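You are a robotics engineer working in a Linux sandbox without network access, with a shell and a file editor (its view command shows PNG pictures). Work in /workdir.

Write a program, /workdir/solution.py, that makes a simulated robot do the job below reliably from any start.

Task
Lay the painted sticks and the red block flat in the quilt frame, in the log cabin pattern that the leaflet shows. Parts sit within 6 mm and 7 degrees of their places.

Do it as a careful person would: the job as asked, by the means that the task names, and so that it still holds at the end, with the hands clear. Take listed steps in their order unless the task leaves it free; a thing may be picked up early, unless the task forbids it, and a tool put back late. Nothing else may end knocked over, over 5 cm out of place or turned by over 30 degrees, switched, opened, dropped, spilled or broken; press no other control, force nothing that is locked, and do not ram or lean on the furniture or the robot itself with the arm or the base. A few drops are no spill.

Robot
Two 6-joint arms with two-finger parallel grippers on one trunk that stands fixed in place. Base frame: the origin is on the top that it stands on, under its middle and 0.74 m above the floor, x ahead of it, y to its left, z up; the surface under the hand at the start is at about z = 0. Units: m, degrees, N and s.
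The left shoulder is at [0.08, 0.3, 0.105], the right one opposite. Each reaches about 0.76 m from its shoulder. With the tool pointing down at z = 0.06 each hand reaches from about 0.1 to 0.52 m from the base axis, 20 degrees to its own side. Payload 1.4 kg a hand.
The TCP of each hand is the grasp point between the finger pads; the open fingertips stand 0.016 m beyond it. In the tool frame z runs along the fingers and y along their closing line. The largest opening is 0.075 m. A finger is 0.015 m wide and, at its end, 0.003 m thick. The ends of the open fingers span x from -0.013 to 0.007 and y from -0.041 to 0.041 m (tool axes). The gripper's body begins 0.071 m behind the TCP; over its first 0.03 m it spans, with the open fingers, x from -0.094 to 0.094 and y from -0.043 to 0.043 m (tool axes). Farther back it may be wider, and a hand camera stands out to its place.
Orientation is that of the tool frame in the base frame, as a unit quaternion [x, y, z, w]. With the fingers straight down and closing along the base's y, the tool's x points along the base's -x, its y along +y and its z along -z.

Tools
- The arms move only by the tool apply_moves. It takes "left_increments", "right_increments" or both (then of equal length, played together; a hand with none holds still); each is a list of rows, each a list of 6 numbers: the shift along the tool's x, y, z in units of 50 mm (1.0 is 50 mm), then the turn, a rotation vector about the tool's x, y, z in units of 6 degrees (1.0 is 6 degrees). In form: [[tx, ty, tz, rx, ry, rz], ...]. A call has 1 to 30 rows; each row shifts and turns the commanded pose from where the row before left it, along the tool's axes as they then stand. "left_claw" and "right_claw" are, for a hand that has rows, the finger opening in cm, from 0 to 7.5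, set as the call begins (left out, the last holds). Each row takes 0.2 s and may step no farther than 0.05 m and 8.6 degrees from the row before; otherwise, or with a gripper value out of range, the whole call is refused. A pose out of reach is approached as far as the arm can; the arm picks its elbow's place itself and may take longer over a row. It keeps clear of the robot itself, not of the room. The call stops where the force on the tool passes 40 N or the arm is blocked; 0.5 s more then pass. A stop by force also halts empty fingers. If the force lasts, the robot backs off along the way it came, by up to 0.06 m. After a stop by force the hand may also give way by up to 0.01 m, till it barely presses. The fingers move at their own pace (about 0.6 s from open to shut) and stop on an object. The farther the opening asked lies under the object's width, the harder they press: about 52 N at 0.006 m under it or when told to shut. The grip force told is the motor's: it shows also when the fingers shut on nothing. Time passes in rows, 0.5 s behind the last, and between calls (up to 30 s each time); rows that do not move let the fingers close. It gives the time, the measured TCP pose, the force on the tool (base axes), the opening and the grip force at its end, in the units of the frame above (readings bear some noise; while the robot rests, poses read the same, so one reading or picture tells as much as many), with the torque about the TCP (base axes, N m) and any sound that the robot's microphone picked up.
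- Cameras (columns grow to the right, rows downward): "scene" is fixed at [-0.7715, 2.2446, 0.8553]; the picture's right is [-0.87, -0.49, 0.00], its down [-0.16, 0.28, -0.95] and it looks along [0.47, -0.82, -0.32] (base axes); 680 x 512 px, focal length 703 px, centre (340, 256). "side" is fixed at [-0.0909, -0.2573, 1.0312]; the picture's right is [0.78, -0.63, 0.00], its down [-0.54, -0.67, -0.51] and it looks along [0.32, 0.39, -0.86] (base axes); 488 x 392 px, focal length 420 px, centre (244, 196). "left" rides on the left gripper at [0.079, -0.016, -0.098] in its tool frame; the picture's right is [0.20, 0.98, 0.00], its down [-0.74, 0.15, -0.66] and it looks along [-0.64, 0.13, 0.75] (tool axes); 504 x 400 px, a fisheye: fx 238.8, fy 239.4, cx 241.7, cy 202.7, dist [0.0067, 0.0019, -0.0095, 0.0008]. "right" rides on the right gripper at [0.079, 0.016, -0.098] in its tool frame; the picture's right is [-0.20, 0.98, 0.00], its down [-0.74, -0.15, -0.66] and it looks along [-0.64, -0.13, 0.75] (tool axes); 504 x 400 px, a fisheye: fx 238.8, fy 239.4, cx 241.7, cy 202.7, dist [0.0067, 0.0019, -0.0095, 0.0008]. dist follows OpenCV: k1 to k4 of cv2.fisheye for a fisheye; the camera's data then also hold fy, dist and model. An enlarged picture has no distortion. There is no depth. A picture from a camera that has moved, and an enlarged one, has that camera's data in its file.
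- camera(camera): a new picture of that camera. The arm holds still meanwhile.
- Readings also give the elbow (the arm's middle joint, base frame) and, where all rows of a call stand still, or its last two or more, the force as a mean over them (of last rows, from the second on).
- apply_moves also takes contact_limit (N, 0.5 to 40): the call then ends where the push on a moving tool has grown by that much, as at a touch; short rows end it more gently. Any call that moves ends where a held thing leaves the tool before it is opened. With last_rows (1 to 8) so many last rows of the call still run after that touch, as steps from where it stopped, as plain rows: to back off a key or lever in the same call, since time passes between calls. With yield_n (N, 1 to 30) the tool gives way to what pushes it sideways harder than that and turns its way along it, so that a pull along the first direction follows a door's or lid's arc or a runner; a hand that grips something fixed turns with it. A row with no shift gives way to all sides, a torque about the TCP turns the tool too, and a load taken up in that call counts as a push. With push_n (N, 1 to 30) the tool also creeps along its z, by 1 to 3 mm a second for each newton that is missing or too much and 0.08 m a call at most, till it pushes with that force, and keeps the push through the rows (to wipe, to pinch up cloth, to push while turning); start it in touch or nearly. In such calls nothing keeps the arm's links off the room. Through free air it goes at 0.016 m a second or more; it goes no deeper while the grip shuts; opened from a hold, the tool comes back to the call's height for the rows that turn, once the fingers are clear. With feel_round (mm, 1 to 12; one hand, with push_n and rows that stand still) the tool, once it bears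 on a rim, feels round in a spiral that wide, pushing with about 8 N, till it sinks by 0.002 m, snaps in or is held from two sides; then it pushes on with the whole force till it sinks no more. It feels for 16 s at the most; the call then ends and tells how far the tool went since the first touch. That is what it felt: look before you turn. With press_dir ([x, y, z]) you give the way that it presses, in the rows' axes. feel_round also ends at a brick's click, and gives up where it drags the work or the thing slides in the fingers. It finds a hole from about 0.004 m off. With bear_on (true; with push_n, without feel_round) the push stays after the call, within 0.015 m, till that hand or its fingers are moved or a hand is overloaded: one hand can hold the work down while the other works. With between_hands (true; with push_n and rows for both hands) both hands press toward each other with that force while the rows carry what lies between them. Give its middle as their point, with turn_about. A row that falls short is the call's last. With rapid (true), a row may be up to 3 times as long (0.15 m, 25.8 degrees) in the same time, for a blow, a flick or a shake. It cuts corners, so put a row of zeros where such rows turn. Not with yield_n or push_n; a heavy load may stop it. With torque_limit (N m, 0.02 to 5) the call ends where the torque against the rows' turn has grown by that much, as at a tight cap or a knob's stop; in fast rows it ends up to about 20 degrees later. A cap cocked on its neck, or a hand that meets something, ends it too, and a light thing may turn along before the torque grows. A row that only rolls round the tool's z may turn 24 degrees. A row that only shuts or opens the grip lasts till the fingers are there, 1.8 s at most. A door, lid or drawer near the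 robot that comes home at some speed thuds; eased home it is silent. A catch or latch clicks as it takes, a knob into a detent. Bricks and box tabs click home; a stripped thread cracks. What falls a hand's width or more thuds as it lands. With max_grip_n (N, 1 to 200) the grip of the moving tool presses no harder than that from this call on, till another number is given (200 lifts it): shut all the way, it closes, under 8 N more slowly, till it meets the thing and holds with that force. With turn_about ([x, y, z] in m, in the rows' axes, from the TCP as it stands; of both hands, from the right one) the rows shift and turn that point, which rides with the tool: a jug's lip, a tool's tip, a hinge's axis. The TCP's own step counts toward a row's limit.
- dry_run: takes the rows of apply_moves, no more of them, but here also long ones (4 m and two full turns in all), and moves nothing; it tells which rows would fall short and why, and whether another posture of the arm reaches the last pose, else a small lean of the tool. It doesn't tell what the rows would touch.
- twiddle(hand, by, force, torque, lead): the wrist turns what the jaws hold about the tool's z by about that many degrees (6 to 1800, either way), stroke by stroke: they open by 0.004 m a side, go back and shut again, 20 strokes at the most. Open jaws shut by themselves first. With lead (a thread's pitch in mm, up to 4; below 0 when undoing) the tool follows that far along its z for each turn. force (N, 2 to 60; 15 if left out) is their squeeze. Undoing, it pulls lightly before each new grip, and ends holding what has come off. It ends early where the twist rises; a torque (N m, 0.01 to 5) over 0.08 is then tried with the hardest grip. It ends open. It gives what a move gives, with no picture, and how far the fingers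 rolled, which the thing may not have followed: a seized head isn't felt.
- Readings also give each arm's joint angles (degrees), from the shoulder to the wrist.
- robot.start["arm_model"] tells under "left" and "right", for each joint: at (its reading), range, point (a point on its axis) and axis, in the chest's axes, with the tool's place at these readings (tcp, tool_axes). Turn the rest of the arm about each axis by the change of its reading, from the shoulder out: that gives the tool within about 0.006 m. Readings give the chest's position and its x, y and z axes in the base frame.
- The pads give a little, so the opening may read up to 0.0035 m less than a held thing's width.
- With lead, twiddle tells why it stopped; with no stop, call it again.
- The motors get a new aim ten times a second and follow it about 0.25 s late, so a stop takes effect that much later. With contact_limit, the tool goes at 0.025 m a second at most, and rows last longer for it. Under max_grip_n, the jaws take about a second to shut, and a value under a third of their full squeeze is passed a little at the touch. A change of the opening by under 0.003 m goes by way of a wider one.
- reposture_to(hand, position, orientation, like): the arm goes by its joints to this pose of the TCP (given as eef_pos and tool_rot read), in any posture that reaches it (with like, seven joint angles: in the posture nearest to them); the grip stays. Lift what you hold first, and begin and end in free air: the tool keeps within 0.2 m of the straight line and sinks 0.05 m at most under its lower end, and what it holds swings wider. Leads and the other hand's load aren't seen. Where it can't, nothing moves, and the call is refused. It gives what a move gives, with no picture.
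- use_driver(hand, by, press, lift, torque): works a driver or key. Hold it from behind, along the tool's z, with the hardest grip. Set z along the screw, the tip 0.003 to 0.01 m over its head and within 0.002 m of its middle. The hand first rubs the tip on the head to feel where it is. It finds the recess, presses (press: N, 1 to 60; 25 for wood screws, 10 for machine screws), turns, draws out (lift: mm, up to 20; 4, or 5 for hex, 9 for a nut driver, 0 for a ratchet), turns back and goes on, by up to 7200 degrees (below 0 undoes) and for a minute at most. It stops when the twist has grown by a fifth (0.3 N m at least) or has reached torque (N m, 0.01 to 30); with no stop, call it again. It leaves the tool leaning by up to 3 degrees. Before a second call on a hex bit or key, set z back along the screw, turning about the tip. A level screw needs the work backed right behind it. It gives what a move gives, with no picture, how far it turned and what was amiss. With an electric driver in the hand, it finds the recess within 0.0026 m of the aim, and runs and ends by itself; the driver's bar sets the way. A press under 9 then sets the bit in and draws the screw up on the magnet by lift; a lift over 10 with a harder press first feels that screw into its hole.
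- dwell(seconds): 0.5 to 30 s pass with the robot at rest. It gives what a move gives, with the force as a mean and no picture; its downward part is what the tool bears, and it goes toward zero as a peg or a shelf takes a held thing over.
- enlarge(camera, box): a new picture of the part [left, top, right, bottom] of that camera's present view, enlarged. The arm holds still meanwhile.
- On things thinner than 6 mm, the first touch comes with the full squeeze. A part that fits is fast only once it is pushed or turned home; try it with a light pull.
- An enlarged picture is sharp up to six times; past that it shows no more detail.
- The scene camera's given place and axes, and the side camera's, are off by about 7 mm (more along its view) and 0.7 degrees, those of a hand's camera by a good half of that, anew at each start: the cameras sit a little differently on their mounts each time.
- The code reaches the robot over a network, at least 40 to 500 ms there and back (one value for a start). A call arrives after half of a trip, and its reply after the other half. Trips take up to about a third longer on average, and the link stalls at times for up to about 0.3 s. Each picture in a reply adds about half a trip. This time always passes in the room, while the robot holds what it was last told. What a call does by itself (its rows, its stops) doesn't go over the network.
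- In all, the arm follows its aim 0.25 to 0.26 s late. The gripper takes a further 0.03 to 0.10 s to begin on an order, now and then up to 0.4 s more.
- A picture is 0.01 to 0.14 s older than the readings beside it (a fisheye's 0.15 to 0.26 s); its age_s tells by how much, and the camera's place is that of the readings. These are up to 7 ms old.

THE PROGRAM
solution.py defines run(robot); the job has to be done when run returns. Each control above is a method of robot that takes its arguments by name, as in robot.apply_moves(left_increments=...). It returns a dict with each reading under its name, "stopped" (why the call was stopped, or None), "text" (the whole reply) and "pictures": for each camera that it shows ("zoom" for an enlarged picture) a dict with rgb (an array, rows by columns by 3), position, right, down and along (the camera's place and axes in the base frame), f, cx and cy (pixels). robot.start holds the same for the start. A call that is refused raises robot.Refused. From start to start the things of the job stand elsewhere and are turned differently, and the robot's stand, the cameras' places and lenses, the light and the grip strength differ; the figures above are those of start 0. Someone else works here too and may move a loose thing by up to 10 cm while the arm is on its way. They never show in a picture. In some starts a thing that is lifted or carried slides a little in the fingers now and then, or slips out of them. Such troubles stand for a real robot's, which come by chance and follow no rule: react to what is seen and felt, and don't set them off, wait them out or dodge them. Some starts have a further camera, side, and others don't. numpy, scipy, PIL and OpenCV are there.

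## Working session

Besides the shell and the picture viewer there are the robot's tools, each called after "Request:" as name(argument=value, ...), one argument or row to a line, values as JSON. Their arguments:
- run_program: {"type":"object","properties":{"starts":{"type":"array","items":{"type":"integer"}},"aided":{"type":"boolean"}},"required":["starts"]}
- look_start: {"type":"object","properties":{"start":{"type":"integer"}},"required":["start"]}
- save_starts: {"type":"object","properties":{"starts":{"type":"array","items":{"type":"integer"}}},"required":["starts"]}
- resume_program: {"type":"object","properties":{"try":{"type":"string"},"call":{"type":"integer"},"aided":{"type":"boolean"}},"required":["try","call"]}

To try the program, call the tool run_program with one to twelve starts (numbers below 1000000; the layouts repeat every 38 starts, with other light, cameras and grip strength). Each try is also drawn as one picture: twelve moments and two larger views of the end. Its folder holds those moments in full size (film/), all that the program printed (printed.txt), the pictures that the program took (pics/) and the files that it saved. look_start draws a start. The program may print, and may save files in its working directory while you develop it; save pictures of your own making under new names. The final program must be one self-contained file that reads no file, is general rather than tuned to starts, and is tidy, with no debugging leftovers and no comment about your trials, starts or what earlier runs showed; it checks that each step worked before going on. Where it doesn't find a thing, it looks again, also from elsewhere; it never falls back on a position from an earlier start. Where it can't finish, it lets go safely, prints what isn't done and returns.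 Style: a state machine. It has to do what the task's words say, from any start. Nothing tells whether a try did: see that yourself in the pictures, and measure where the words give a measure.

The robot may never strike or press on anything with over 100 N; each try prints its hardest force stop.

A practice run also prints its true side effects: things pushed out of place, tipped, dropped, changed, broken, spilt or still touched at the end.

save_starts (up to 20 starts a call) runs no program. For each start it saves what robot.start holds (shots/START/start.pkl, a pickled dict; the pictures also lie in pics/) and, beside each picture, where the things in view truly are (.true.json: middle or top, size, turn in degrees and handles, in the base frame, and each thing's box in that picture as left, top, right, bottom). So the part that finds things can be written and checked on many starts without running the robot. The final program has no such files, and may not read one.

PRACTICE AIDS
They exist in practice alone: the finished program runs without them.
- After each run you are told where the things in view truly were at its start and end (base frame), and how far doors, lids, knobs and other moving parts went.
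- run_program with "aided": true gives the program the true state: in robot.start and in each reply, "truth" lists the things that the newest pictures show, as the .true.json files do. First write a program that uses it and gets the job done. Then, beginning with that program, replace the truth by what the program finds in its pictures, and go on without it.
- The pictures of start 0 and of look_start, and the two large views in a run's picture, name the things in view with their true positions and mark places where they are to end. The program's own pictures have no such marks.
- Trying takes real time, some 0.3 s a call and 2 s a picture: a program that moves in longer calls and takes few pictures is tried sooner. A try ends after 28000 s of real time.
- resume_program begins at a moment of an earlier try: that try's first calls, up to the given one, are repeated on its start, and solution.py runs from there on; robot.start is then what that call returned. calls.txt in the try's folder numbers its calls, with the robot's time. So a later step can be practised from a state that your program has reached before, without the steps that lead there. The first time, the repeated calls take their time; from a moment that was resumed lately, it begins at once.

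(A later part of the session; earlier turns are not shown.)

Request:
run_program(
  starts=[110,111,112,115,215,228,125,144,261,151,117,118],
)

```text
start 110: the program ran to its end; ended at 1898 s after 1053 calls; force stops 0; side effects: none; picture: runs/045_start110/film.png
truly, at the start (base frame, m): quilt frame middle [0.335, 0.275, 0.01], turned 4.0 degrees; red block middle [0.283, 0.482, 0.014], turned -106.0 degrees; short yellow stick middle [0.431, 0.426, 0.009], turned -103.0 degrees; long yellow stick middle [0.587, 0.555, 0.009], turned 138.0 degrees; short teal stick middle [0.149, 0.014, 0.009], turned 84.0 degrees; long teal stick middle [0.507, 0.25, 0.009], turned -84.0 degrees; short pink stick middle [0.137, 0.407, 0.009], turned -169.0 degrees; long pink stick middle [0.479, 0.796, 0.009], turned -126.0 degrees; short purple stick middle [0.437, -0.215, 0.009], turned -141.0 degrees; long purple stick middle [0.428, 0.03, 0.014], turned 0.0 degrees; short beige stick middle [0.272, 0.635, 0.014], turned 0.0 degrees; long beige stick middle [0.419, 0.535, 0.014], turned 0.0 degrees; short blue stick middle [0.127, 0.126, 0.009], turned -127.0 degrees; long blue stick middle [0.41, -0.07, 0.014], turned 0.0 degrees; short white stick middle [0.25, 0.8, 0.009], turned -15.0 degrees; long white stick middle [0.401, 0.585, 0.014], turned 0.0 degrees
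truly, at the end (base frame, m): quilt frame middle [0.335, 0.275, 0.01], turned 4.0 degrees; red block middle [0.333, 0.274, 0.02], turned -86.0 degrees; short yellow stick middle [0.336, 0.246, 0.02], turned -176.0 degrees; long yellow stick middle [0.364, 0.267, 0.02], turned 95.0 degrees; short teal stick middle [0.343, 0.304, 0.02], turned -176.0 degrees; long teal stick middle [0.306, 0.273, 0.02], turned -86.0 degrees; short pink stick middle [0.338, 0.229, 0.02], turned -176.0 degrees; long pink stick middle [0.382, 0.268, 0.02], turned 94.0 degrees; short purple stick middle [0.339, 0.322, 0.02], turned 4.0 degrees; long purple stick middle [0.289, 0.272, 0.02], turned 94.0 degrees; short beige stick middle [0.339, 0.211, 0.02], turned 4.0 degrees; long beige stick middle [0.399, 0.272, 0.02], turned -86.0 degrees; short blue stick middle [0.339, 0.339, 0.02], turned 4.0 degrees; long blue stick middle [0.271, 0.27, 0.02], turned -86.0 degrees; short white stick middle [0.341, 0.193, 0.02], turned 4.0 degrees; long white stick middle [0.417, 0.272, 0.02], turned -86.0 degrees
short purple stick: the fingers shut to 0 mm, which is not its width
All parts lie in the frame.

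start 111: the program ran to its end; ended at 1562 s after 1063 calls; force stops 0; side effects: none; picture: runs/045_start111/film.png
truly, at the start (base frame, m): quilt frame middle [0.275, 0.302, 0.01], turned -96.0 degrees; red block middle [0.139, 0.5, 0.009], turned 17.0 degrees; short yellow stick middle [0.482, 0.425, 0.009], turned -63.0 degrees; long yellow stick middle [0.378, 0.666, 0.014], turned 44.0 degrees; short teal stick middle [0.163, -0.087, 0.009], turned 140.0 degrees; long teal stick middle [0.454, 0.309, 0.009], turned 107.0 degrees; short pink stick middle [0.35, 0.787, 0.009], turned -54.0 degrees; long pink stick middle [0.24, 0.646, 0.014], turned 36.0 degrees; short purple stick middle [0.296, 0.021, 0.014], turned 179.0 degrees; long purple stick middle [0.452, 0.072, 0.014], turned 21.0 degrees; short beige stick middle [0.322, 0.497, 0.014], turned 178.0 degrees; long beige stick middle [0.419, 0.535, 0.014], turned 0.0 degrees; short blue stick middle [0.093, 0.139, 0.009], turned 52.0 degrees; long blue stick middle [0.41, -0.07, 0.014], turned 0.0 degrees; short white stick middle [0.529, 0.734, 0.009], turned 82.0 degrees; long white stick middle [0.401, 0.585, 0.014], turned 0.0 degrees
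truly, at the end (base frame, m): quilt frame middle [0.274, 0.302, 0.01], turned -96.0 degrees; red block middle [0.273, 0.303, 0.02], turned -95.0 degrees; short yellow stick middle [0.27, 0.274, 0.02], turned -7.0 degrees; long yellow stick middle [0.302, 0.288, 0.02], turned -96.0 degrees; short teal stick middle [0.288, 0.329, 0.02], turned 174.0 degrees; long teal stick middle [0.246, 0.303, 0.02], turned -96.0 degrees; short pink stick middle [0.269, 0.256, 0.02], turned 174.0 degrees; long pink stick middle [0.32, 0.287, 0.02], turned -96.0 degrees; short purple stick middle [0.29, 0.347, 0.02], turned 174.0 degrees; long purple stick middle [0.228, 0.308, 0.02], turned 84.0 degrees; short beige stick middle [0.267, 0.238, 0.02], turned 174.0 degrees; long beige stick middle [0.337, 0.286, 0.02], turned -96.0 degrees; short blue stick middle [0.291, 0.365, 0.02], turned 174.0 degrees; long blue stick middle [0.211, 0.309, 0.02], turned 84.0 degrees; short white stick middle [0.266, 0.221, 0.02], turned -6.0 degrees; long white stick middle [0.355, 0.284, 0.02], turned -96.0 degrees
short pink stick: the fingers came down on something
All parts lie in the frame.

start 112: the program ran to its end; ended at 1939 s after 1032 calls; force stops 0; side effects: none; picture: runs/045_start112/film.png
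truly, at the start (base frame, m): quilt frame middle [0.232, 0.124, 0.01], turned -88.0 degrees; red block middle [0.462, 0.25, 0.009], turned -13.0 degrees; short yellow stick middle [0.133, 0.366, 0.009], turned -10.0 degrees; long yellow stick middle [0.394, 0.265, 0.009], turned 71.0 degrees; short teal stick middle [0.127, -0.08, 0.009], turned 25.0 degrees; long teal stick middle [0.446, -0.07, 0.014], turned 0.0 degrees; short pink stick middle [0.436, 0.653, 0.009], turned 115.0 degrees; long pink stick middle [0.256, 0.614, 0.009], turned 160.0 degrees; short purple stick middle [0.34, -0.265, 0.014], turned 7.0 degrees; long purple stick middle [0.428, -0.12, 0.014], turned 0.0 degrees; short beige stick middle [0.26, 0.357, 0.014], turned -14.0 degrees; long beige stick middle [0.468, 0.123, 0.009], turned -112.0 degrees; short blue stick middle [0.281, -0.12, 0.014], turned 0.0 degrees; long blue stick middle [0.41, -0.22, 0.014], turned 0.0 degrees; short white stick middle [0.29, 0.535, 0.014], turned 0.0 degrees; long white stick middle [0.401, 0.435, 0.014], turned 0.0 degrees
truly, at the end (base frame, m): quilt frame middle [0.232, 0.123, 0.01], turned -88.0 degrees; red block middle [0.232, 0.123, 0.02], turned 92.0 degrees; short yellow stick middle [0.231, 0.094, 0.02], turned -178.0 degrees; long yellow stick middle [0.261, 0.114, 0.02], turned -88.0 degrees; short teal stick middle [0.241, 0.152, 0.02], turned -178.0 degrees; long teal stick middle [0.203, 0.121, 0.02], turned 92.0 degrees; short pink stick middle [0.232, 0.077, 0.02], turned -178.0 degrees; long pink stick middle [0.278, 0.116, 0.02], turned 92.0 degrees; short purple stick middle [0.238, 0.17, 0.02], turned -178.0 degrees; long purple stick middle [0.185, 0.12, 0.02], turned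 92.0 degrees; short beige stick middle [0.233, 0.059, 0.02], turned 2.0 degrees; long beige stick middle [0.296, 0.117, 0.02], turned 92.0 degrees; short blue stick middle [0.238, 0.187, 0.02], turned 2.0 degrees; long blue stick middle [0.168, 0.12, 0.02], turned 92.0 degrees; short white stick middle [0.234, 0.041, 0.02], turned 2.0 degrees; long white stick middle [0.314, 0.117, 0.02], turned -88.0 degrees
short yellow stick: it came down on something
All parts lie in the frame.

start 115: the program ran to its end; ended at 1759 s after 1174 calls; force stops 0; side effects: none; picture: runs/045_start115/film.png
truly, at the start (base frame, m): quilt frame middle [0.213, 0.009, 0.01], turned 94.0 degrees; red block middle [0.117, 0.205, 0.009], turned -154.0 degrees; short yellow stick middle [0.38, 0.125, 0.009], turned 66.0 degrees; long yellow stick middle [0.589, 0.42, 0.009], turned -167.0 degrees; short teal stick middle [0.133, -0.233, 0.009], turned 130.0 degrees; long teal stick middle [0.482, 0.085, 0.009], turned 132.0 degrees; short pink stick middle [0.334, 0.51, 0.009], turned -14.0 degrees; long pink stick middle [0.284, 0.267, 0.014], turned -100.0 degrees; short purple stick middle [0.249, -0.271, 0.014], turned -169.0 degrees; long purple stick middle [0.384, -0.065, 0.009], turned 113.0 degrees; short beige stick middle [0.272, 0.335, 0.014], turned 0.0 degrees; long beige stick middle [0.439, 0.209, 0.014], turned -156.0 degrees; short blue stick middle [0.3, -0.17, 0.014], turned 1.0 degrees; long blue stick middle [0.41, -0.37, 0.014], turned 0.0 degrees; short white stick middle [0.29, 0.385, 0.014], turned 0.0 degrees; long white stick middle [0.401, 0.285, 0.014], turned 0.0 degrees
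truly, at the end (base frame, m): quilt frame middle [0.213, 0.009, 0.01], turned 94.0 degrees; red block middle [0.212, 0.011, 0.02], turned -85.0 degrees; short yellow stick middle [0.212, -0.02, 0.02], turned -176.0 degrees; long yellow stick middle [0.242, 0.0, 0.02], turned 95.0 degrees; short teal stick middle [0.219, 0.038, 0.02], turned 4.0 degrees; long teal stick middle [0.184, 0.008, 0.02], turned 94.0 degrees; short pink stick middle [0.214, -0.038, 0.02], turned 4.0 degrees; long pink stick middle [0.26, 0.002, 0.02], turned 94.0 degrees; short purple stick middle [0.22, 0.056, 0.02], turned -176.0 degrees; long purple stick middle [0.166, 0.007, 0.02], turned 94.0 degrees; short beige stick middle [0.216, -0.055, 0.02], turned 4.0 degrees; long beige stick middle [0.277, 0.004, 0.02], turned 94.0 degrees; short blue stick middle [0.216, 0.073, 0.02], turned 4.0 degrees; long blue stick middle [0.149, 0.005, 0.02], turned 94.0 degrees; short white stick middle [0.219, -0.072, 0.02], turned 4.0 degrees; long white stick middle [0.295, 0.006, 0.02], turned -86.0 degrees
short blue stick: the fingers shut to 21 mm, which is not its width
red block: it did not go down
All parts lie in the frame.

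start 215: the program ran to its end; ended at 1520 s after 1033 calls; force stops 0; side effects: none; picture: runs/045_start215/film.png
truly, at the start (base frame, m): quilt frame middle [0.314, 0.168, 0.01], turned -89.0 degrees; red block middle [0.156, 0.173, 0.009], turned 65.0 degrees; short yellow stick middle [0.397, 0.42, 0.014], turned -20.0 degrees; long yellow stick middle [0.471, 0.656, 0.009], turned -172.0 degrees; short teal stick middle [0.104, -0.134, 0.009], turned -137.0 degrees; long teal stick middle [0.427, 0.027, 0.014], turned -174.0 degrees; short pink stick middle [0.456, 0.552, 0.014], turned 101.0 degrees; long pink stick middle [0.336, 0.372, 0.014], turned -164.0 degrees; short purple stick middle [0.375, -0.052, 0.014], turned -111.0 degrees; long purple stick middle [0.428, -0.288, 0.009], turned -155.0 degrees; short beige stick middle [0.339, 0.488, 0.014], turned 174.0 degrees; long beige stick middle [0.352, 0.522, 0.014], turned -3.0 degrees; short blue stick middle [0.471, 0.149, 0.009], turned -106.0 degrees; long blue stick middle [0.429, -0.191, 0.014], turned 168.0 degrees; short white stick middle [0.282, 0.571, 0.014], turned -4.0 degrees; long white stick middle [0.664, 0.517, 0.009], turned -100.0 degrees
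truly, at the end (base frame, m): quilt frame middle [0.314, 0.168, 0.01], turned -89.0 degrees; red block middle [0.312, 0.168, 0.02], turned -89.0 degrees; short yellow stick middle [0.313, 0.139, 0.02], turned 0.0 degrees; long yellow stick middle [0.343, 0.159, 0.02], turned 91.0 degrees; short teal stick middle [0.324, 0.197, 0.02], turned 1.0 degrees; long teal stick middle [0.285, 0.168, 0.02], turned -89.0 degrees; short pink stick middle [0.314, 0.122, 0.02], turned -179.0 degrees; long pink stick middle [0.36, 0.159, 0.02], turned 91.0 degrees; short purple stick middle [0.324, 0.214, 0.02], turned 1.0 degrees; long purple stick middle [0.268, 0.166, 0.02], turned -89.0 degrees; short beige stick middle [0.313, 0.104, 0.02], turned -179.0 degrees; long beige stick middle [0.378, 0.16, 0.02], turned -89.0 degrees; short blue stick middle [0.323, 0.232, 0.02], turned -179.0 degrees; long blue stick middle [0.25, 0.167, 0.02], turned -89.0 degrees; short white stick middle [0.314, 0.086, 0.02], turned 1.0 degrees; long white stick middle [0.396, 0.16, 0.02], turned 91.0 degrees
All parts lie in the frame.

start 228: the program ran to its end; ended at 1784 s after 1125 calls; force stops 0; side effects: none; picture: runs/045_start228/film.png
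truly, at the start (base frame, m): quilt frame middle [0.278, 0.299, 0.01], turned 15.0 degrees; red block middle [0.662, 0.561, 0.009], turned -133.0 degrees; short yellow stick middle [0.645, 0.752, 0.009], turned 139.0 degrees; long yellow stick middle [0.462, 0.353, 0.009], turned 122.0 degrees; short teal stick middle [0.152, -0.077, 0.009], turned 176.0 degrees; long teal stick middle [0.494, 0.282, 0.009], turned 160.0 degrees; short pink stick middle [0.281, 0.514, 0.014], turned 106.0 degrees; long pink stick middle [0.114, 0.531, 0.009], turned 40.0 degrees; short purple stick middle [0.239, -0.082, 0.014], turned 33.0 degrees; long purple stick middle [0.367, -0.149, 0.009], turned -176.0 degrees; short beige stick middle [0.507, 0.845, 0.009], turned -14.0 degrees; long beige stick middle [0.441, 0.529, 0.014], turned -33.0 degrees; short blue stick middle [0.122, 0.043, 0.009], turned -106.0 degrees; long blue stick middle [0.41, -0.07, 0.014], turned 0.0 degrees; short white stick middle [0.29, 0.685, 0.014], turned 0.0 degrees; long white stick middle [0.277, 0.619, 0.014], turned 175.0 degrees
truly, at the end (base frame, m): quilt frame middle [0.278, 0.299, 0.01], turned 15.0 degrees; red block middle [0.276, 0.301, 0.02], turned 15.0 degrees; short yellow stick middle [0.287, 0.272, 0.02], turned -165.0 degrees; long yellow stick middle [0.309, 0.296, 0.02], turned 105.0 degrees; short teal stick middle [0.281, 0.33, 0.02], turned -166.0 degrees; long teal stick middle [0.25, 0.294, 0.02], turned 105.0 degrees; short pink stick middle [0.288, 0.254, 0.02], turned 15.0 degrees; long pink stick middle [0.326, 0.302, 0.02], turned 105.0 degrees; short purple stick middle [0.275, 0.347, 0.02], turned 15.0 degrees; long purple stick middle [0.233, 0.289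, 0.02], turned 105.0 degrees; short beige stick middle [0.295, 0.238, 0.02], turned 15.0 degrees; long beige stick middle [0.343, 0.306, 0.02], turned -75.0 degrees; short blue stick middle [0.271, 0.364, 0.02], turned 15.0 degrees; long blue stick middle [0.216, 0.284, 0.02], turned -75.0 degrees; short white stick middle [0.299, 0.22, 0.02], turned 15.0 degrees; long white stick middle [0.359, 0.312, 0.02], turned 105.0 degrees
long purple stick: the fingers shut to 0 mm, which is not its width
short yellow stick: the fingers came down on something
short yellow stick: the fingers shut to 0 mm, which is not its width
All parts lie in the frame.

start 125: the program ran to its end; ended at 1595 s after 1021 calls; force stops 0; side effects: none; picture: runs/045_start125/film.png
truly, at the start (base frame, m): quilt frame middle [0.311, 0.288, 0.01], turned -88.0 degrees; red block middle [0.48, 0.294, 0.009], turned -173.0 degrees; short yellow stick middle [0.149, 0.392, 0.009], turned 133.0 degrees; long yellow stick middle [0.39, 0.524, 0.014], turned 88.0 degrees; short teal stick middle [0.142, 0.112, 0.009], turned -154.0 degrees; long teal stick middle [0.483, 0.199, 0.009], turned -176.0 degrees; short pink stick middle [0.321, 0.614, 0.014], turned 121.0 degrees; long pink stick middle [0.425, 0.513, 0.014], turned 85.0 degrees; short purple stick middle [0.252, -0.099, 0.014], turned 148.0 degrees; long purple stick middle [0.445, 0.086, 0.014], turned 86.0 degrees; short beige stick middle [0.073, 0.493, 0.009], turned 92.0 degrees; long beige stick middle [0.611, 0.62, 0.009], turned 79.0 degrees; short blue stick middle [0.291, 0.03, 0.014], turned 2.0 degrees; long blue stick middle [0.419, -0.1, 0.014], turned 172.0 degrees; short white stick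 middle [0.591, 0.767, 0.009], turned 20.0 degrees; long white stick middle [0.282, 0.799, 0.009], turned 15.0 degrees
truly, at the end (base frame, m): quilt frame middle [0.311, 0.288, 0.01], turned -88.0 degrees; red block middle [0.308, 0.287, 0.02], turned -178.0 degrees; short yellow stick middle [0.31, 0.259, 0.02], turned -178.0 degrees; long yellow stick middle [0.34, 0.279, 0.02], turned -88.0 degrees; short teal stick middle [0.32, 0.317, 0.02], turned -178.0 degrees; long teal stick middle [0.282, 0.288, 0.02], turned -88.0 degrees; short pink stick middle [0.311, 0.242, 0.02], turned 2.0 degrees; long pink stick middle [0.357, 0.28, 0.02], turned -88.0 degrees; short purple stick middle [0.319, 0.335, 0.02], turned -178.0 degrees; long purple stick middle [0.264, 0.288, 0.02], turned 92.0 degrees; short beige stick middle [0.312, 0.224, 0.02], turned 2.0 degrees; long beige stick middle [0.375, 0.281, 0.02], turned -88.0 degrees; short blue stick middle [0.318, 0.353, 0.02], turned 2.0 degrees; long blue stick middle [0.247, 0.285, 0.02], turned 92.0 degrees; short white stick middle [0.313, 0.207, 0.02], turned 2.0 degrees; long white stick middle [0.393, 0.282, 0.02], turned -88.0 degrees
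long purple stick: the fingers shut to 0 mm, which is not its width
All parts lie in the frame.

start 144: the program ran to its end; ended at 1623 s after 973 calls; force stops 0; side effects: none; picture: runs/045_start144/film.png
truly, at the start (base frame, m): quilt frame middle [0.35, -0.115, 0.01], turned 99.0 degrees; red block middle [0.503, -0.103, 0.009], turned 180.0 degrees; short yellow stick middle [0.125, 0.151, 0.009], turned 53.0 degrees; long yellow stick middle [0.362, 0.351, 0.009], turned 128.0 degrees; short teal stick middle [0.461, -0.486, 0.014], turned 78.0 degrees; long teal stick middle [0.446, -0.32, 0.014], turned 0.0 degrees; short pink stick middle [0.141, -0.122, 0.009], turned -43.0 degrees; long pink stick middle [0.611, 0.182, 0.009], turned 133.0 degrees; short purple stick middle [0.252, -0.499, 0.014], turned 148.0 degrees; long purple stick middle [0.428, -0.37, 0.014], turned 0.0 degrees; short beige stick middle [0.299, 0.215, 0.014], turned -175.0 degrees; long beige stick middle [0.121, -0.005, 0.009], turned -80.0 degrees; short blue stick middle [0.179, -0.254, 0.009], turned 89.0 degrees; long blue stick middle [0.343, -0.622, 0.009], turned 23.0 degrees; short white stick middle [0.302, 0.265, 0.014], turned 6.0 degrees; long white stick middle [0.331, 0.099, 0.014], turned -151.0 degrees
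truly, at the end (base frame, m): quilt frame middle [0.35, -0.115, 0.01], turned 99.0 degrees; red block middle [0.351, -0.117, 0.02], turned -171.0 degrees; short yellow stick middle [0.354, -0.144, 0.02], turned 9.0 degrees; long yellow stick middle [0.38, -0.119, 0.02], turned 99.0 degrees; short teal stick middle [0.354, -0.085, 0.02], turned -171.0 degrees; long teal stick middle [0.322, -0.119, 0.02], turned 99.0 degrees; short pink stick middle [0.356, -0.161, 0.02], turned -171.0 degrees; long pink stick middle [0.397, -0.115, 0.02], turned 99.0 degrees; short purple stick middle [0.353, -0.068, 0.02], turned -171.0 degrees; long purple stick middle [0.304, -0.121, 0.02], turned 99.0 degrees; short beige stick middle [0.359, -0.178, 0.02], turned 9.0 degrees; long beige stick middle [0.415, -0.115, 0.02], turned -81.0 degrees; short blue stick middle [0.348, -0.051, 0.02], turned 9.0 degrees; long blue stick middle [0.287, -0.124, 0.02], turned -81.0 degrees; short white stick middle [0.363, -0.196, 0.02], turned 9.0 degrees; long white stick middle [0.432, -0.111, 0.02], turned -81.0 degrees
long yellow stick: a pose is out of the left arm's reach
All parts lie in the frame.

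start 261: the program ran to its end; ended at 1635 s after 1132 calls; force stops 0; side effects: none; picture: runs/045_start261/film.png
truly, at the start (base frame, m): quilt frame middle [0.359, 0.29, 0.01], turned -92.0 degrees; red block middle [0.259, 0.636, 0.014], turned -55.0 degrees; short yellow stick middle [0.126, 0.633, 0.009], turned 11.0 degrees; long yellow stick middle [0.608, 0.664, 0.009], turned -151.0 degrees; short teal stick middle [0.521, 0.017, 0.009], turned -88.0 degrees; long teal stick middle [0.45, -0.164, 0.009], turned 145.0 degrees; short pink stick middle [0.152, 0.4, 0.009], turned -110.0 degrees; long pink stick middle [0.444, 0.788, 0.009], turned -10.0 degrees; short purple stick middle [0.343, -0.157, 0.009], turned -14.0 degrees; long purple stick middle [0.344, 0.105, 0.014], turned -21.0 degrees; short beige stick middle [0.261, 0.507, 0.014], turned -96.0 degrees; long beige stick middle [0.116, 0.524, 0.009], turned -102.0 degrees; short blue stick middle [0.269, 0.042, 0.014], turned 0.0 degrees; long blue stick middle [0.31, -0.074, 0.014], turned -13.0 degrees; short white stick middle [0.405, 0.522, 0.014], turned 4.0 degrees; long white stick middle [0.401, 0.585, 0.014], turned 0.0 degrees
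truly, at the end (base frame, m): quilt frame middle [0.359, 0.29, 0.01], turned -92.0 degrees; red block middle [0.361, 0.289, 0.02], turned 89.0 degrees; short yellow stick middle [0.357, 0.261, 0.02], turned -2.0 degrees; long yellow stick middle [0.388, 0.278, 0.02], turned 88.0 degrees; short teal stick middle [0.368, 0.318, 0.02], turned 178.0 degrees; long teal stick middle [0.331, 0.292, 0.02], turned -92.0 degrees; short pink stick middle [0.359, 0.243, 0.02], turned 178.0 degrees; long pink stick middle [0.405, 0.28, 0.02], turned 88.0 degrees; short purple stick middle [0.37, 0.336, 0.02], turned -2.0 degrees; long purple stick middle [0.313, 0.293, 0.02], turned -92.0 degrees; short beige stick middle [0.356, 0.226, 0.02], turned 178.0 degrees; long beige stick middle [0.423, 0.278, 0.02], turned -92.0 degrees; short blue stick middle [0.371, 0.353, 0.02], turned 178.0 degrees; long blue stick middle [0.295, 0.293, 0.02], turned -92.0 degrees; short white stick middle [0.356, 0.208, 0.02], turned -2.0 degrees; long white stick middle [0.441, 0.278, 0.02], turned -92.0 degrees
short blue stick: the fingers shut to 0 mm, which is not its width
All parts lie in the frame.

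start 151: the program ran to its end; ended at 1799 s after 1093 calls; force stops 0; side effects: none; picture: runs/045_start151/film.png
truly, at the start (base frame, m): quilt frame middle [0.329, 0.302, 0.01], turned -95.0 degrees; red block middle [0.53, 0.556, 0.009], turned 8.0 degrees; short yellow stick middle [0.147, 0.488, 0.009], turned -179.0 degrees; long yellow stick middle [0.641, 0.677, 0.009], turned 163.0 degrees; short teal stick middle [0.118, 0.178, 0.009], turned 71.0 degrees; long teal stick middle [0.455, -0.083, 0.014], turned -5.0 degrees; short pink stick middle [0.135, 0.415, 0.009], turned -64.0 degrees; long pink stick middle [0.37, 0.791, 0.009], turned 15.0 degrees; short purple stick middle [0.26, -0.084, 0.014], turned -3.0 degrees; long purple stick middle [0.422, 0.16, 0.009], turned -1.0 degrees; short beige stick middle [0.24, 0.53, 0.014], turned 52.0 degrees; long beige stick middle [0.419, 0.535, 0.014], turned 0.0 degrees; short blue stick middle [0.284, 0.015, 0.014], turned -3.0 degrees; long blue stick middle [0.394, -0.122, 0.014], turned 172.0 degrees; short white stick middle [0.466, 0.872, 0.009], turned 156.0 degrees; long white stick middle [0.416, 0.691, 0.014], turned 5.0 degrees
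truly, at the end (base frame, m): quilt frame middle [0.329, 0.302, 0.01], turned -95.0 degrees; red block middle [0.327, 0.304, 0.02], turned 175.0 degrees; short yellow stick middle [0.325, 0.274, 0.02], turned 175.0 degrees; long yellow stick middle [0.357, 0.292, 0.02], turned -95.0 degrees; short teal stick middle [0.339, 0.33, 0.02], turned 175.0 degrees; long teal stick middle [0.3, 0.306, 0.02], turned 85.0 degrees; short pink stick middle [0.323, 0.256, 0.02], turned 175.0 degrees; long pink stick middle [0.374, 0.29, 0.02], turned 85.0 degrees; short purple stick middle [0.343, 0.347, 0.02], turned -5.0 degrees; long purple stick middle [0.283, 0.308, 0.02], turned 85.0 degrees; short beige stick middle [0.324, 0.238, 0.02], turned -5.0 degrees; long beige stick middle [0.392, 0.287, 0.02], turned -95.0 degrees; short blue stick middle [0.344, 0.365, 0.02], turned -5.0 degrees; long blue stick middle [0.265, 0.309, 0.02], turned -95.0 degrees; short white stick middle [0.322, 0.221, 0.02], turned -5.0 degrees; long white stick middle [0.409, 0.285, 0.02], turned 85.0 degrees
All parts lie in the frame.

start 117: the program ran to its end; ended at 1765 s after 1073 calls; force stops 0; side effects: none; picture: runs/045_start117/film.png
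truly, at the start (base frame, m): quilt frame middle [0.252, 0.303, 0.01], turned -90.0 degrees; red block middle [0.588, 0.597, 0.009], turned 30.0 degrees; short yellow stick middle [0.202, 0.481, 0.014], turned -96.0 degrees; long yellow stick middle [0.254, 0.544, 0.014], turned 153.0 degrees; short teal stick middle [0.42, -0.164, 0.009], turned 27.0 degrees; long teal stick middle [0.407, 0.102, 0.014], turned -1.0 degrees; short pink stick middle [0.079, 0.584, 0.009], turned 161.0 degrees; long pink stick middle [0.242, 0.692, 0.014], turned -7.0 degrees; short purple stick middle [0.104, 0.167, 0.009], turned -105.0 degrees; long purple stick middle [0.388, 0.052, 0.014], turned -1.0 degrees; short beige stick middle [0.222, 0.635, 0.014], turned 0.0 degrees; long beige stick middle [0.389, 0.502, 0.014], turned 14.0 degrees; short blue stick middle [0.241, 0.055, 0.014], turned -1.0 degrees; long blue stick middle [0.368, -0.047, 0.014], turned -1.0 degrees; short white stick middle [0.292, 0.798, 0.009], turned -31.0 degrees; long white stick middle [0.351, 0.585, 0.014], turned 0.0 degrees
truly, at the end (base frame, m): quilt frame middle [0.252, 0.303, 0.01], turned -90.0 degrees; red block middle [0.25, 0.302, 0.02], turned 0.0 degrees; short yellow stick middle [0.254, 0.274, 0.02], turned -180.0 degrees; long yellow stick middle [0.28, 0.292, 0.02], turned 90.0 degrees; short teal stick middle [0.261, 0.331, 0.02], turned 0.0 degrees; long teal stick middle [0.223, 0.303, 0.02], turned 90.0 degrees; short pink stick middle [0.251, 0.256, 0.02], turned 0.0 degrees; long pink stick middle [0.298, 0.293, 0.02], turned 90.0 degrees; short purple stick middle [0.26, 0.349, 0.02], turned 0.0 degrees; long purple stick middle [0.205, 0.304, 0.02], turned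 90.0 degrees; short beige stick middle [0.25, 0.239, 0.02], turned 0.0 degrees; long beige stick middle [0.316, 0.293, 0.02], turned -90.0 degrees; short blue stick middle [0.261, 0.367, 0.02], turned 0.0 degrees; long blue stick middle [0.188, 0.302, 0.02], turned -90.0 degrees; short white stick middle [0.251, 0.221, 0.02], turned -180.0 degrees; long white stick middle [0.333, 0.293, 0.02], turned 90.0 degrees
All parts lie in the frame.

start 118: the program ran to its end; ended at 1612 s after 997 calls; force stops 0; side effects: none; picture: runs/045_start118/film.png
truly, at the start (base frame, m): quilt frame middle [0.315, 0.26, 0.01], turned -91.0 degrees; red block middle [0.233, 0.511, 0.014], turned 89.0 degrees; short yellow stick middle [0.087, 0.461, 0.009], turned -8.0 degrees; long yellow stick middle [0.278, 0.44, 0.014], turned -98.0 degrees; short teal stick middle [0.165, 0.164, 0.009], turned -96.0 degrees; long teal stick middle [0.424, 0.035, 0.014], turned 61.0 degrees; short pink stick middle [0.472, 0.297, 0.009], turned 38.0 degrees; long pink stick middle [0.614, 0.601, 0.009], turned -98.0 degrees; short purple stick middle [0.263, -0.12, 0.014], turned 0.0 degrees; long purple stick middle [0.325, -0.004, 0.014], turned -4.0 degrees; short beige stick middle [0.389, 0.53, 0.014], turned -172.0 degrees; long beige stick middle [0.426, 0.436, 0.014], turned -166.0 degrees; short blue stick middle [0.442, 0.116, 0.009], turned -1.0 degrees; long blue stick middle [0.441, -0.084, 0.014], turned 121.0 degrees; short white stick middle [0.293, 0.583, 0.014], turned 101.0 degrees; long white stick middle [0.338, 0.743, 0.009], turned -168.0 degrees
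truly, at the end (base frame, m): quilt frame middle [0.315, 0.259, 0.01], turned -91.0 degrees; red block middle [0.313, 0.258, 0.02], turned 178.0 degrees; short yellow stick middle [0.313, 0.23, 0.02], turned 179.0 degrees; long yellow stick middle [0.343, 0.249, 0.02], turned 89.0 degrees; short teal stick middle [0.326, 0.288, 0.02], turned -1.0 degrees; long teal stick middle [0.286, 0.261, 0.02], turned 89.0 degrees; short pink stick middle [0.313, 0.213, 0.02], turned -1.0 degrees; long pink stick middle [0.361, 0.248, 0.02], turned 89.0 degrees; short purple stick middle [0.326, 0.305, 0.02], turned -1.0 degrees; long purple stick middle [0.268, 0.261, 0.02], turned -91.0 degrees; short beige stick middle [0.312, 0.195, 0.02], turned 179.0 degrees; long beige stick middle [0.379, 0.248, 0.02], turned 89.0 degrees; short blue stick middle [0.326, 0.323, 0.02], turned -1.0 degrees; long blue stick middle [0.251, 0.261, 0.02], turned 89.0 degrees; short white stick middle [0.313, 0.178, 0.02], turned -1.0 degrees; long white stick middle [0.396, 0.248, 0.02], turned 89.0 degrees
All parts lie in the frame.
```

```bash
md5sum /workdir/solution.py; cd /workdir/dev; cat meas.py | head -60; python meas.py <<'E'
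110|335 275 4|333 274 -86,336 246 -176,364 267 95,343 304 -176,306 273 -86,338 229 -176,382 268 94,339 322 4,289 272 94,339 211 4,399 272 -86,339 339 4,271 270 -86,341 193 4,417 272 -86
111|274 302 -96|273 303 -95,270 274 -7,302 288 -96,288 329 174,246 303 -96,269 256 174,320 287 -96,290 347 174,228 308 84,267 238 174,337 286 -96,291 365 174,211 309 84,266 221 -6,355 284 -96
112|232 123 -88|232 123 92,231 94 -178,261 114 -88,241 152 -178,203 121 92,232 77 -178,278 116 92,238 170 -178,185 120 92,233 59 2,296 117 92,238 187 2,168 120 92,234 41 2,314 117 -88
115|213 9 94|212 11 -85,212 -20 -176,242 0 95,219 38 4,184 8 94,214 -38 4,260 2 94,220 56 -176,166 7 94,216 -55 4,277 4 94,216 73 4,149 5 94,219 -72 4,295 6 -86
215|314 168 -89|312 168 -89,313 139 0,343 159 91,324 197 1,285 168 -89,314 122 -179,360 159 91,324 214 1,268 166 -89,313 104 -179,378 160 -89,323 232 -179,250 167 -89,314 86 1,396 160 91
228|278 299 15|276 301 15,287 272 -165,309 296 105,281 330 -166,250 294 105,288 254 15,326 302 105,275 347 15,233 289 105,295 238 15,343 306 -75,271 364 15,216 284 -75,299 220 15,359 312 105
125|311 288 -88|308 287 -178,310 259 -178,340 279 -88,320 317 -178,282 288 -88,311 242 2,357 280 -88,319 335 -178,264 288 92,312 224 2,375 281 -88,318 353 2,247 285 92,313 207 2,393 282 -88
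144|350 -115 99|351 -117 -171,354 -144 9,380 -119 99,354 -85 -171,322 -119 99,356 -161 -171,397 -115 99,353 -68 -171,304 -121 99,359 -178 9,415 -115 -81,348 -51 9,287 -124 -81,363 -196 9,432 -111 -81
261|359 290 -92|361 289 89,357 261 -2,388 278 88,368 318 178,331 292 -92,359 243 178,405 280 88,370 336 -2,313 293 -92,356 226 178,423 278 -92,371 353 178,295 293 -92,356 208 -2,441 278 -92
151|329 302 -95|327 304 175,325 274 175,357 292 -95,339 330 175,300 306 85,323 256 175,374 290 85,343 347 -5,283 308 85,324 238 -5,392 287 -95,344 365 -5,265 309 -95,322 221 -5,409 285 85
117|252 303 -90|250 302 0,254 274 -180,280 292 90,261 331 0,223 303 90,251 256 0,298 293 90,260 349 0,205 304 90,250 239 0,316 293 -90,261 367 0,188 302 -90,251 221 -180,333 293 90
118|315 259 -91|313 258 178,313 230 179,343 249 89,326 288 -1,286 261 89,313 213 -1,361 248 89,326 305 -1,268 261 -91,312 195 179,379 248 89,326 323 -1,251 261 89,313 178 -1,396 248 89
E
```

```text
938732c5986f82979c7a7216ff656f80  /workdir/solution.py
"""lines: start | frame x y yaw | x y yaw of red, syel, lyel, stea, ltea, spin, lpin, spur, lpur, sbei, lbei, sblu, lblu, swhi, lwhi (mm, deg)"""
import sys
from quilt import *
parts=make_parts()[::-1][:15]
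for line in sys.stdin:
    if not line.strip(): continue
    s,rest=line.split('|',1);v=np.array(rest.replace('|',' ').replace(',',' ').split(),float).reshape(16,3)
    F=flat_pose(*v[0,:2]*MM,wrap(v[0,2]*DEG,np.pi/2));out=[]
    for p,(x,y,a) in zip(parts,v[1:]):
        o=inv(F@p.slot)@flat_pose(x*MM,y*MM,a*DEG);out.append((np.hypot(*o[:2,3])/MM,abs(wrap(yaw_of(o),p.period))/DEG))
    out=np.array(out);print(s,'worst %.1f mm (%s), %.0f deg'%(out[:,0].max(),parts[out[:,0].argmax()].name,out[:,1].max()))
110 worst 2.2 mm (red block), 1 deg
111 worst 2.2 mm (short purple stick), 1 deg
112 worst 2.0 mm (short yellow stick), 0 deg
115 worst 3.0 mm (short yellow stick), 1 deg
215 worst 2.1 mm (short beige stick), 1 deg
228 worst 2.8 mm (red block), 1 deg
125 worst 3.2 mm (red block), 0 deg
144 worst 2.2 mm (red block), 0 deg
261 worst 2.2 mm (red block), 1 deg
151 worst 2.8 mm (red block), 0 deg
117 worst 2.2 mm (red block), 0 deg
118 worst 2.2 mm (red block), 1 deg
```

```bash
cd /workdir/dev; cat last.py; python last.py 045; ls -la /workdir/v/a.png
```

```text
import sys,glob,cv2,numpy as np
ims=[]
for d in sorted(glob.glob('/workdir/runs/'+sys.argv[1]+'*'),key=lambda d:int(d.split('start')[-1])):
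    f=max(glob.glob(d+'/pics/*.png'),key=lambda f:int(f.split('/')[-1].split('_')[0]))
    im=cv2.imread(f)[:330,60:440];im=cv2.convertScaleAbs(im,alpha=1.15)
    cv2.putText(im,d.split('start')[-1],(5,25),0,.8,(0,255,255),2);ims.append(im)
while len(ims)%4: ims.append(ims[0]*0)
cv2.imwrite('/workdir/v/a.png',np.vstack([np.hstack(ims[i:i+4]) for i in range(0,len(ims),4)]))
-rw-r--r-- 1 agent agent 2315443 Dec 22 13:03 /workdir/v/a.png
```

View /workdir/v/a.png

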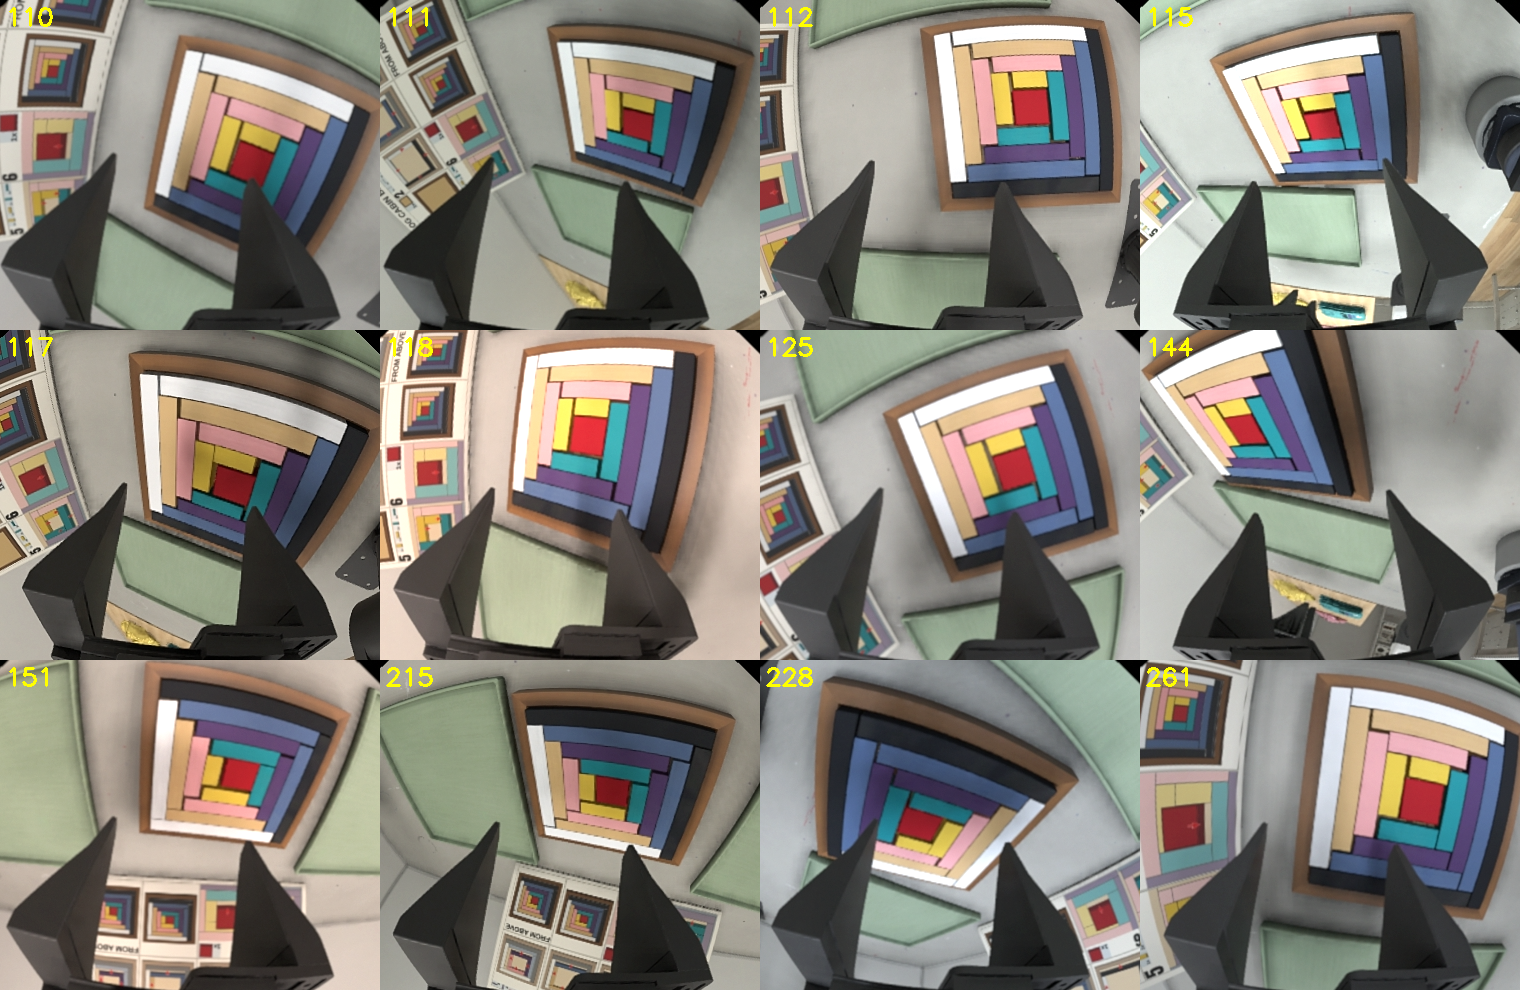

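```bash
cd /workdir/runs; for s in 117 144; do d=$(ls -d 045*start$s); echo $d; ls $d; ls $d/film; ls $d/pics | grep png | sort -n | tail -6; done
```

```text
045_start117
calls.txt
film
film.png
pics
printed.txt
solution.py
00_0s.png
01_53s.png
02_101s.png
03_165s.png
04_268s.png
05_408s.png
06_627s.png
07_819s.png
08_1010s.png
09_1186s.png
10_1462s.png
11_1765s.png
1106_left.png
1113_left.png
1120_left.png
1130_left.png
1133_left.png
1136_left.png
045_start144
calls.txt
film
film.png
pics
printed.txt
solution.py
00_0s.png
01_44s.png
02_100s.png
03_161s.png
04_270s.png
05_377s.png
06_577s.png
07_789s.png
08_973s.png
09_1144s.png
10_1414s.png
11_1623s.png
1006_right.png
1012_right.png
1022_right.png
1025_right.png
1028_right.png
1031_right.png
```

```bash
cd /workdir/runs; md5sum 045_start117/solution.py ../solution.py; python - <<'E'
import cv2,numpy as np
rows=[]
for d,fs in (('045_start117',['1120_left','1130_left','1133_left']),('045_start144',['1022_right','1025_right','1028_right'])):
    rows.append(np.hstack([cv2.convertScaleAbs(cv2.imread(f'{d}/pics/{f}.png'),alpha=1.35,beta=10) for f in fs]))
cv2.imwrite('/workdir/v/b_black.png',np.vstack(rows))
E
```

```text
938732c5986f82979c7a7216ff656f80  045_start117/solution.py
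938732c5986f82979c7a7216ff656f80  ../solution.py
```

View /workdir/v/b_black.png

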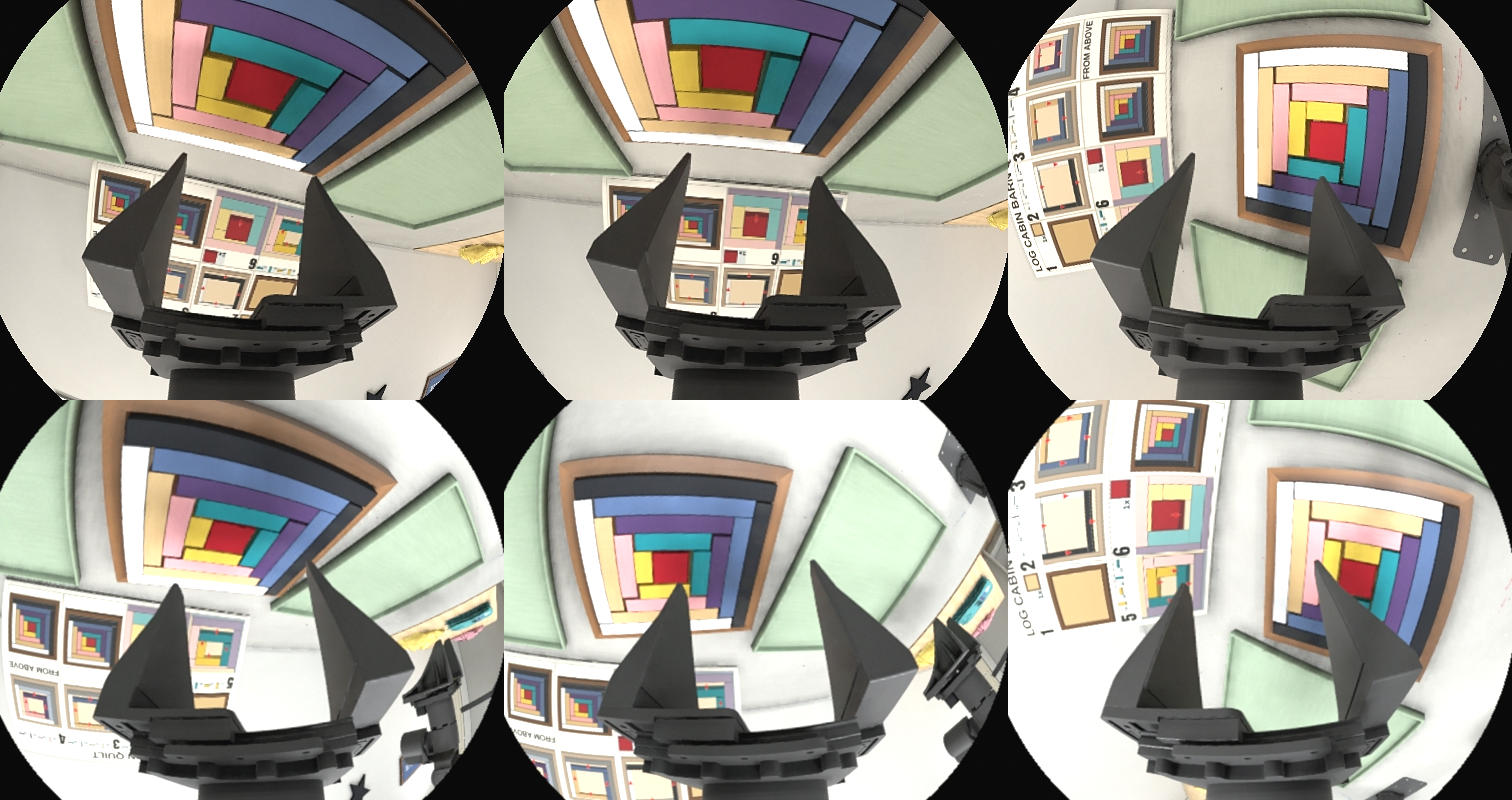

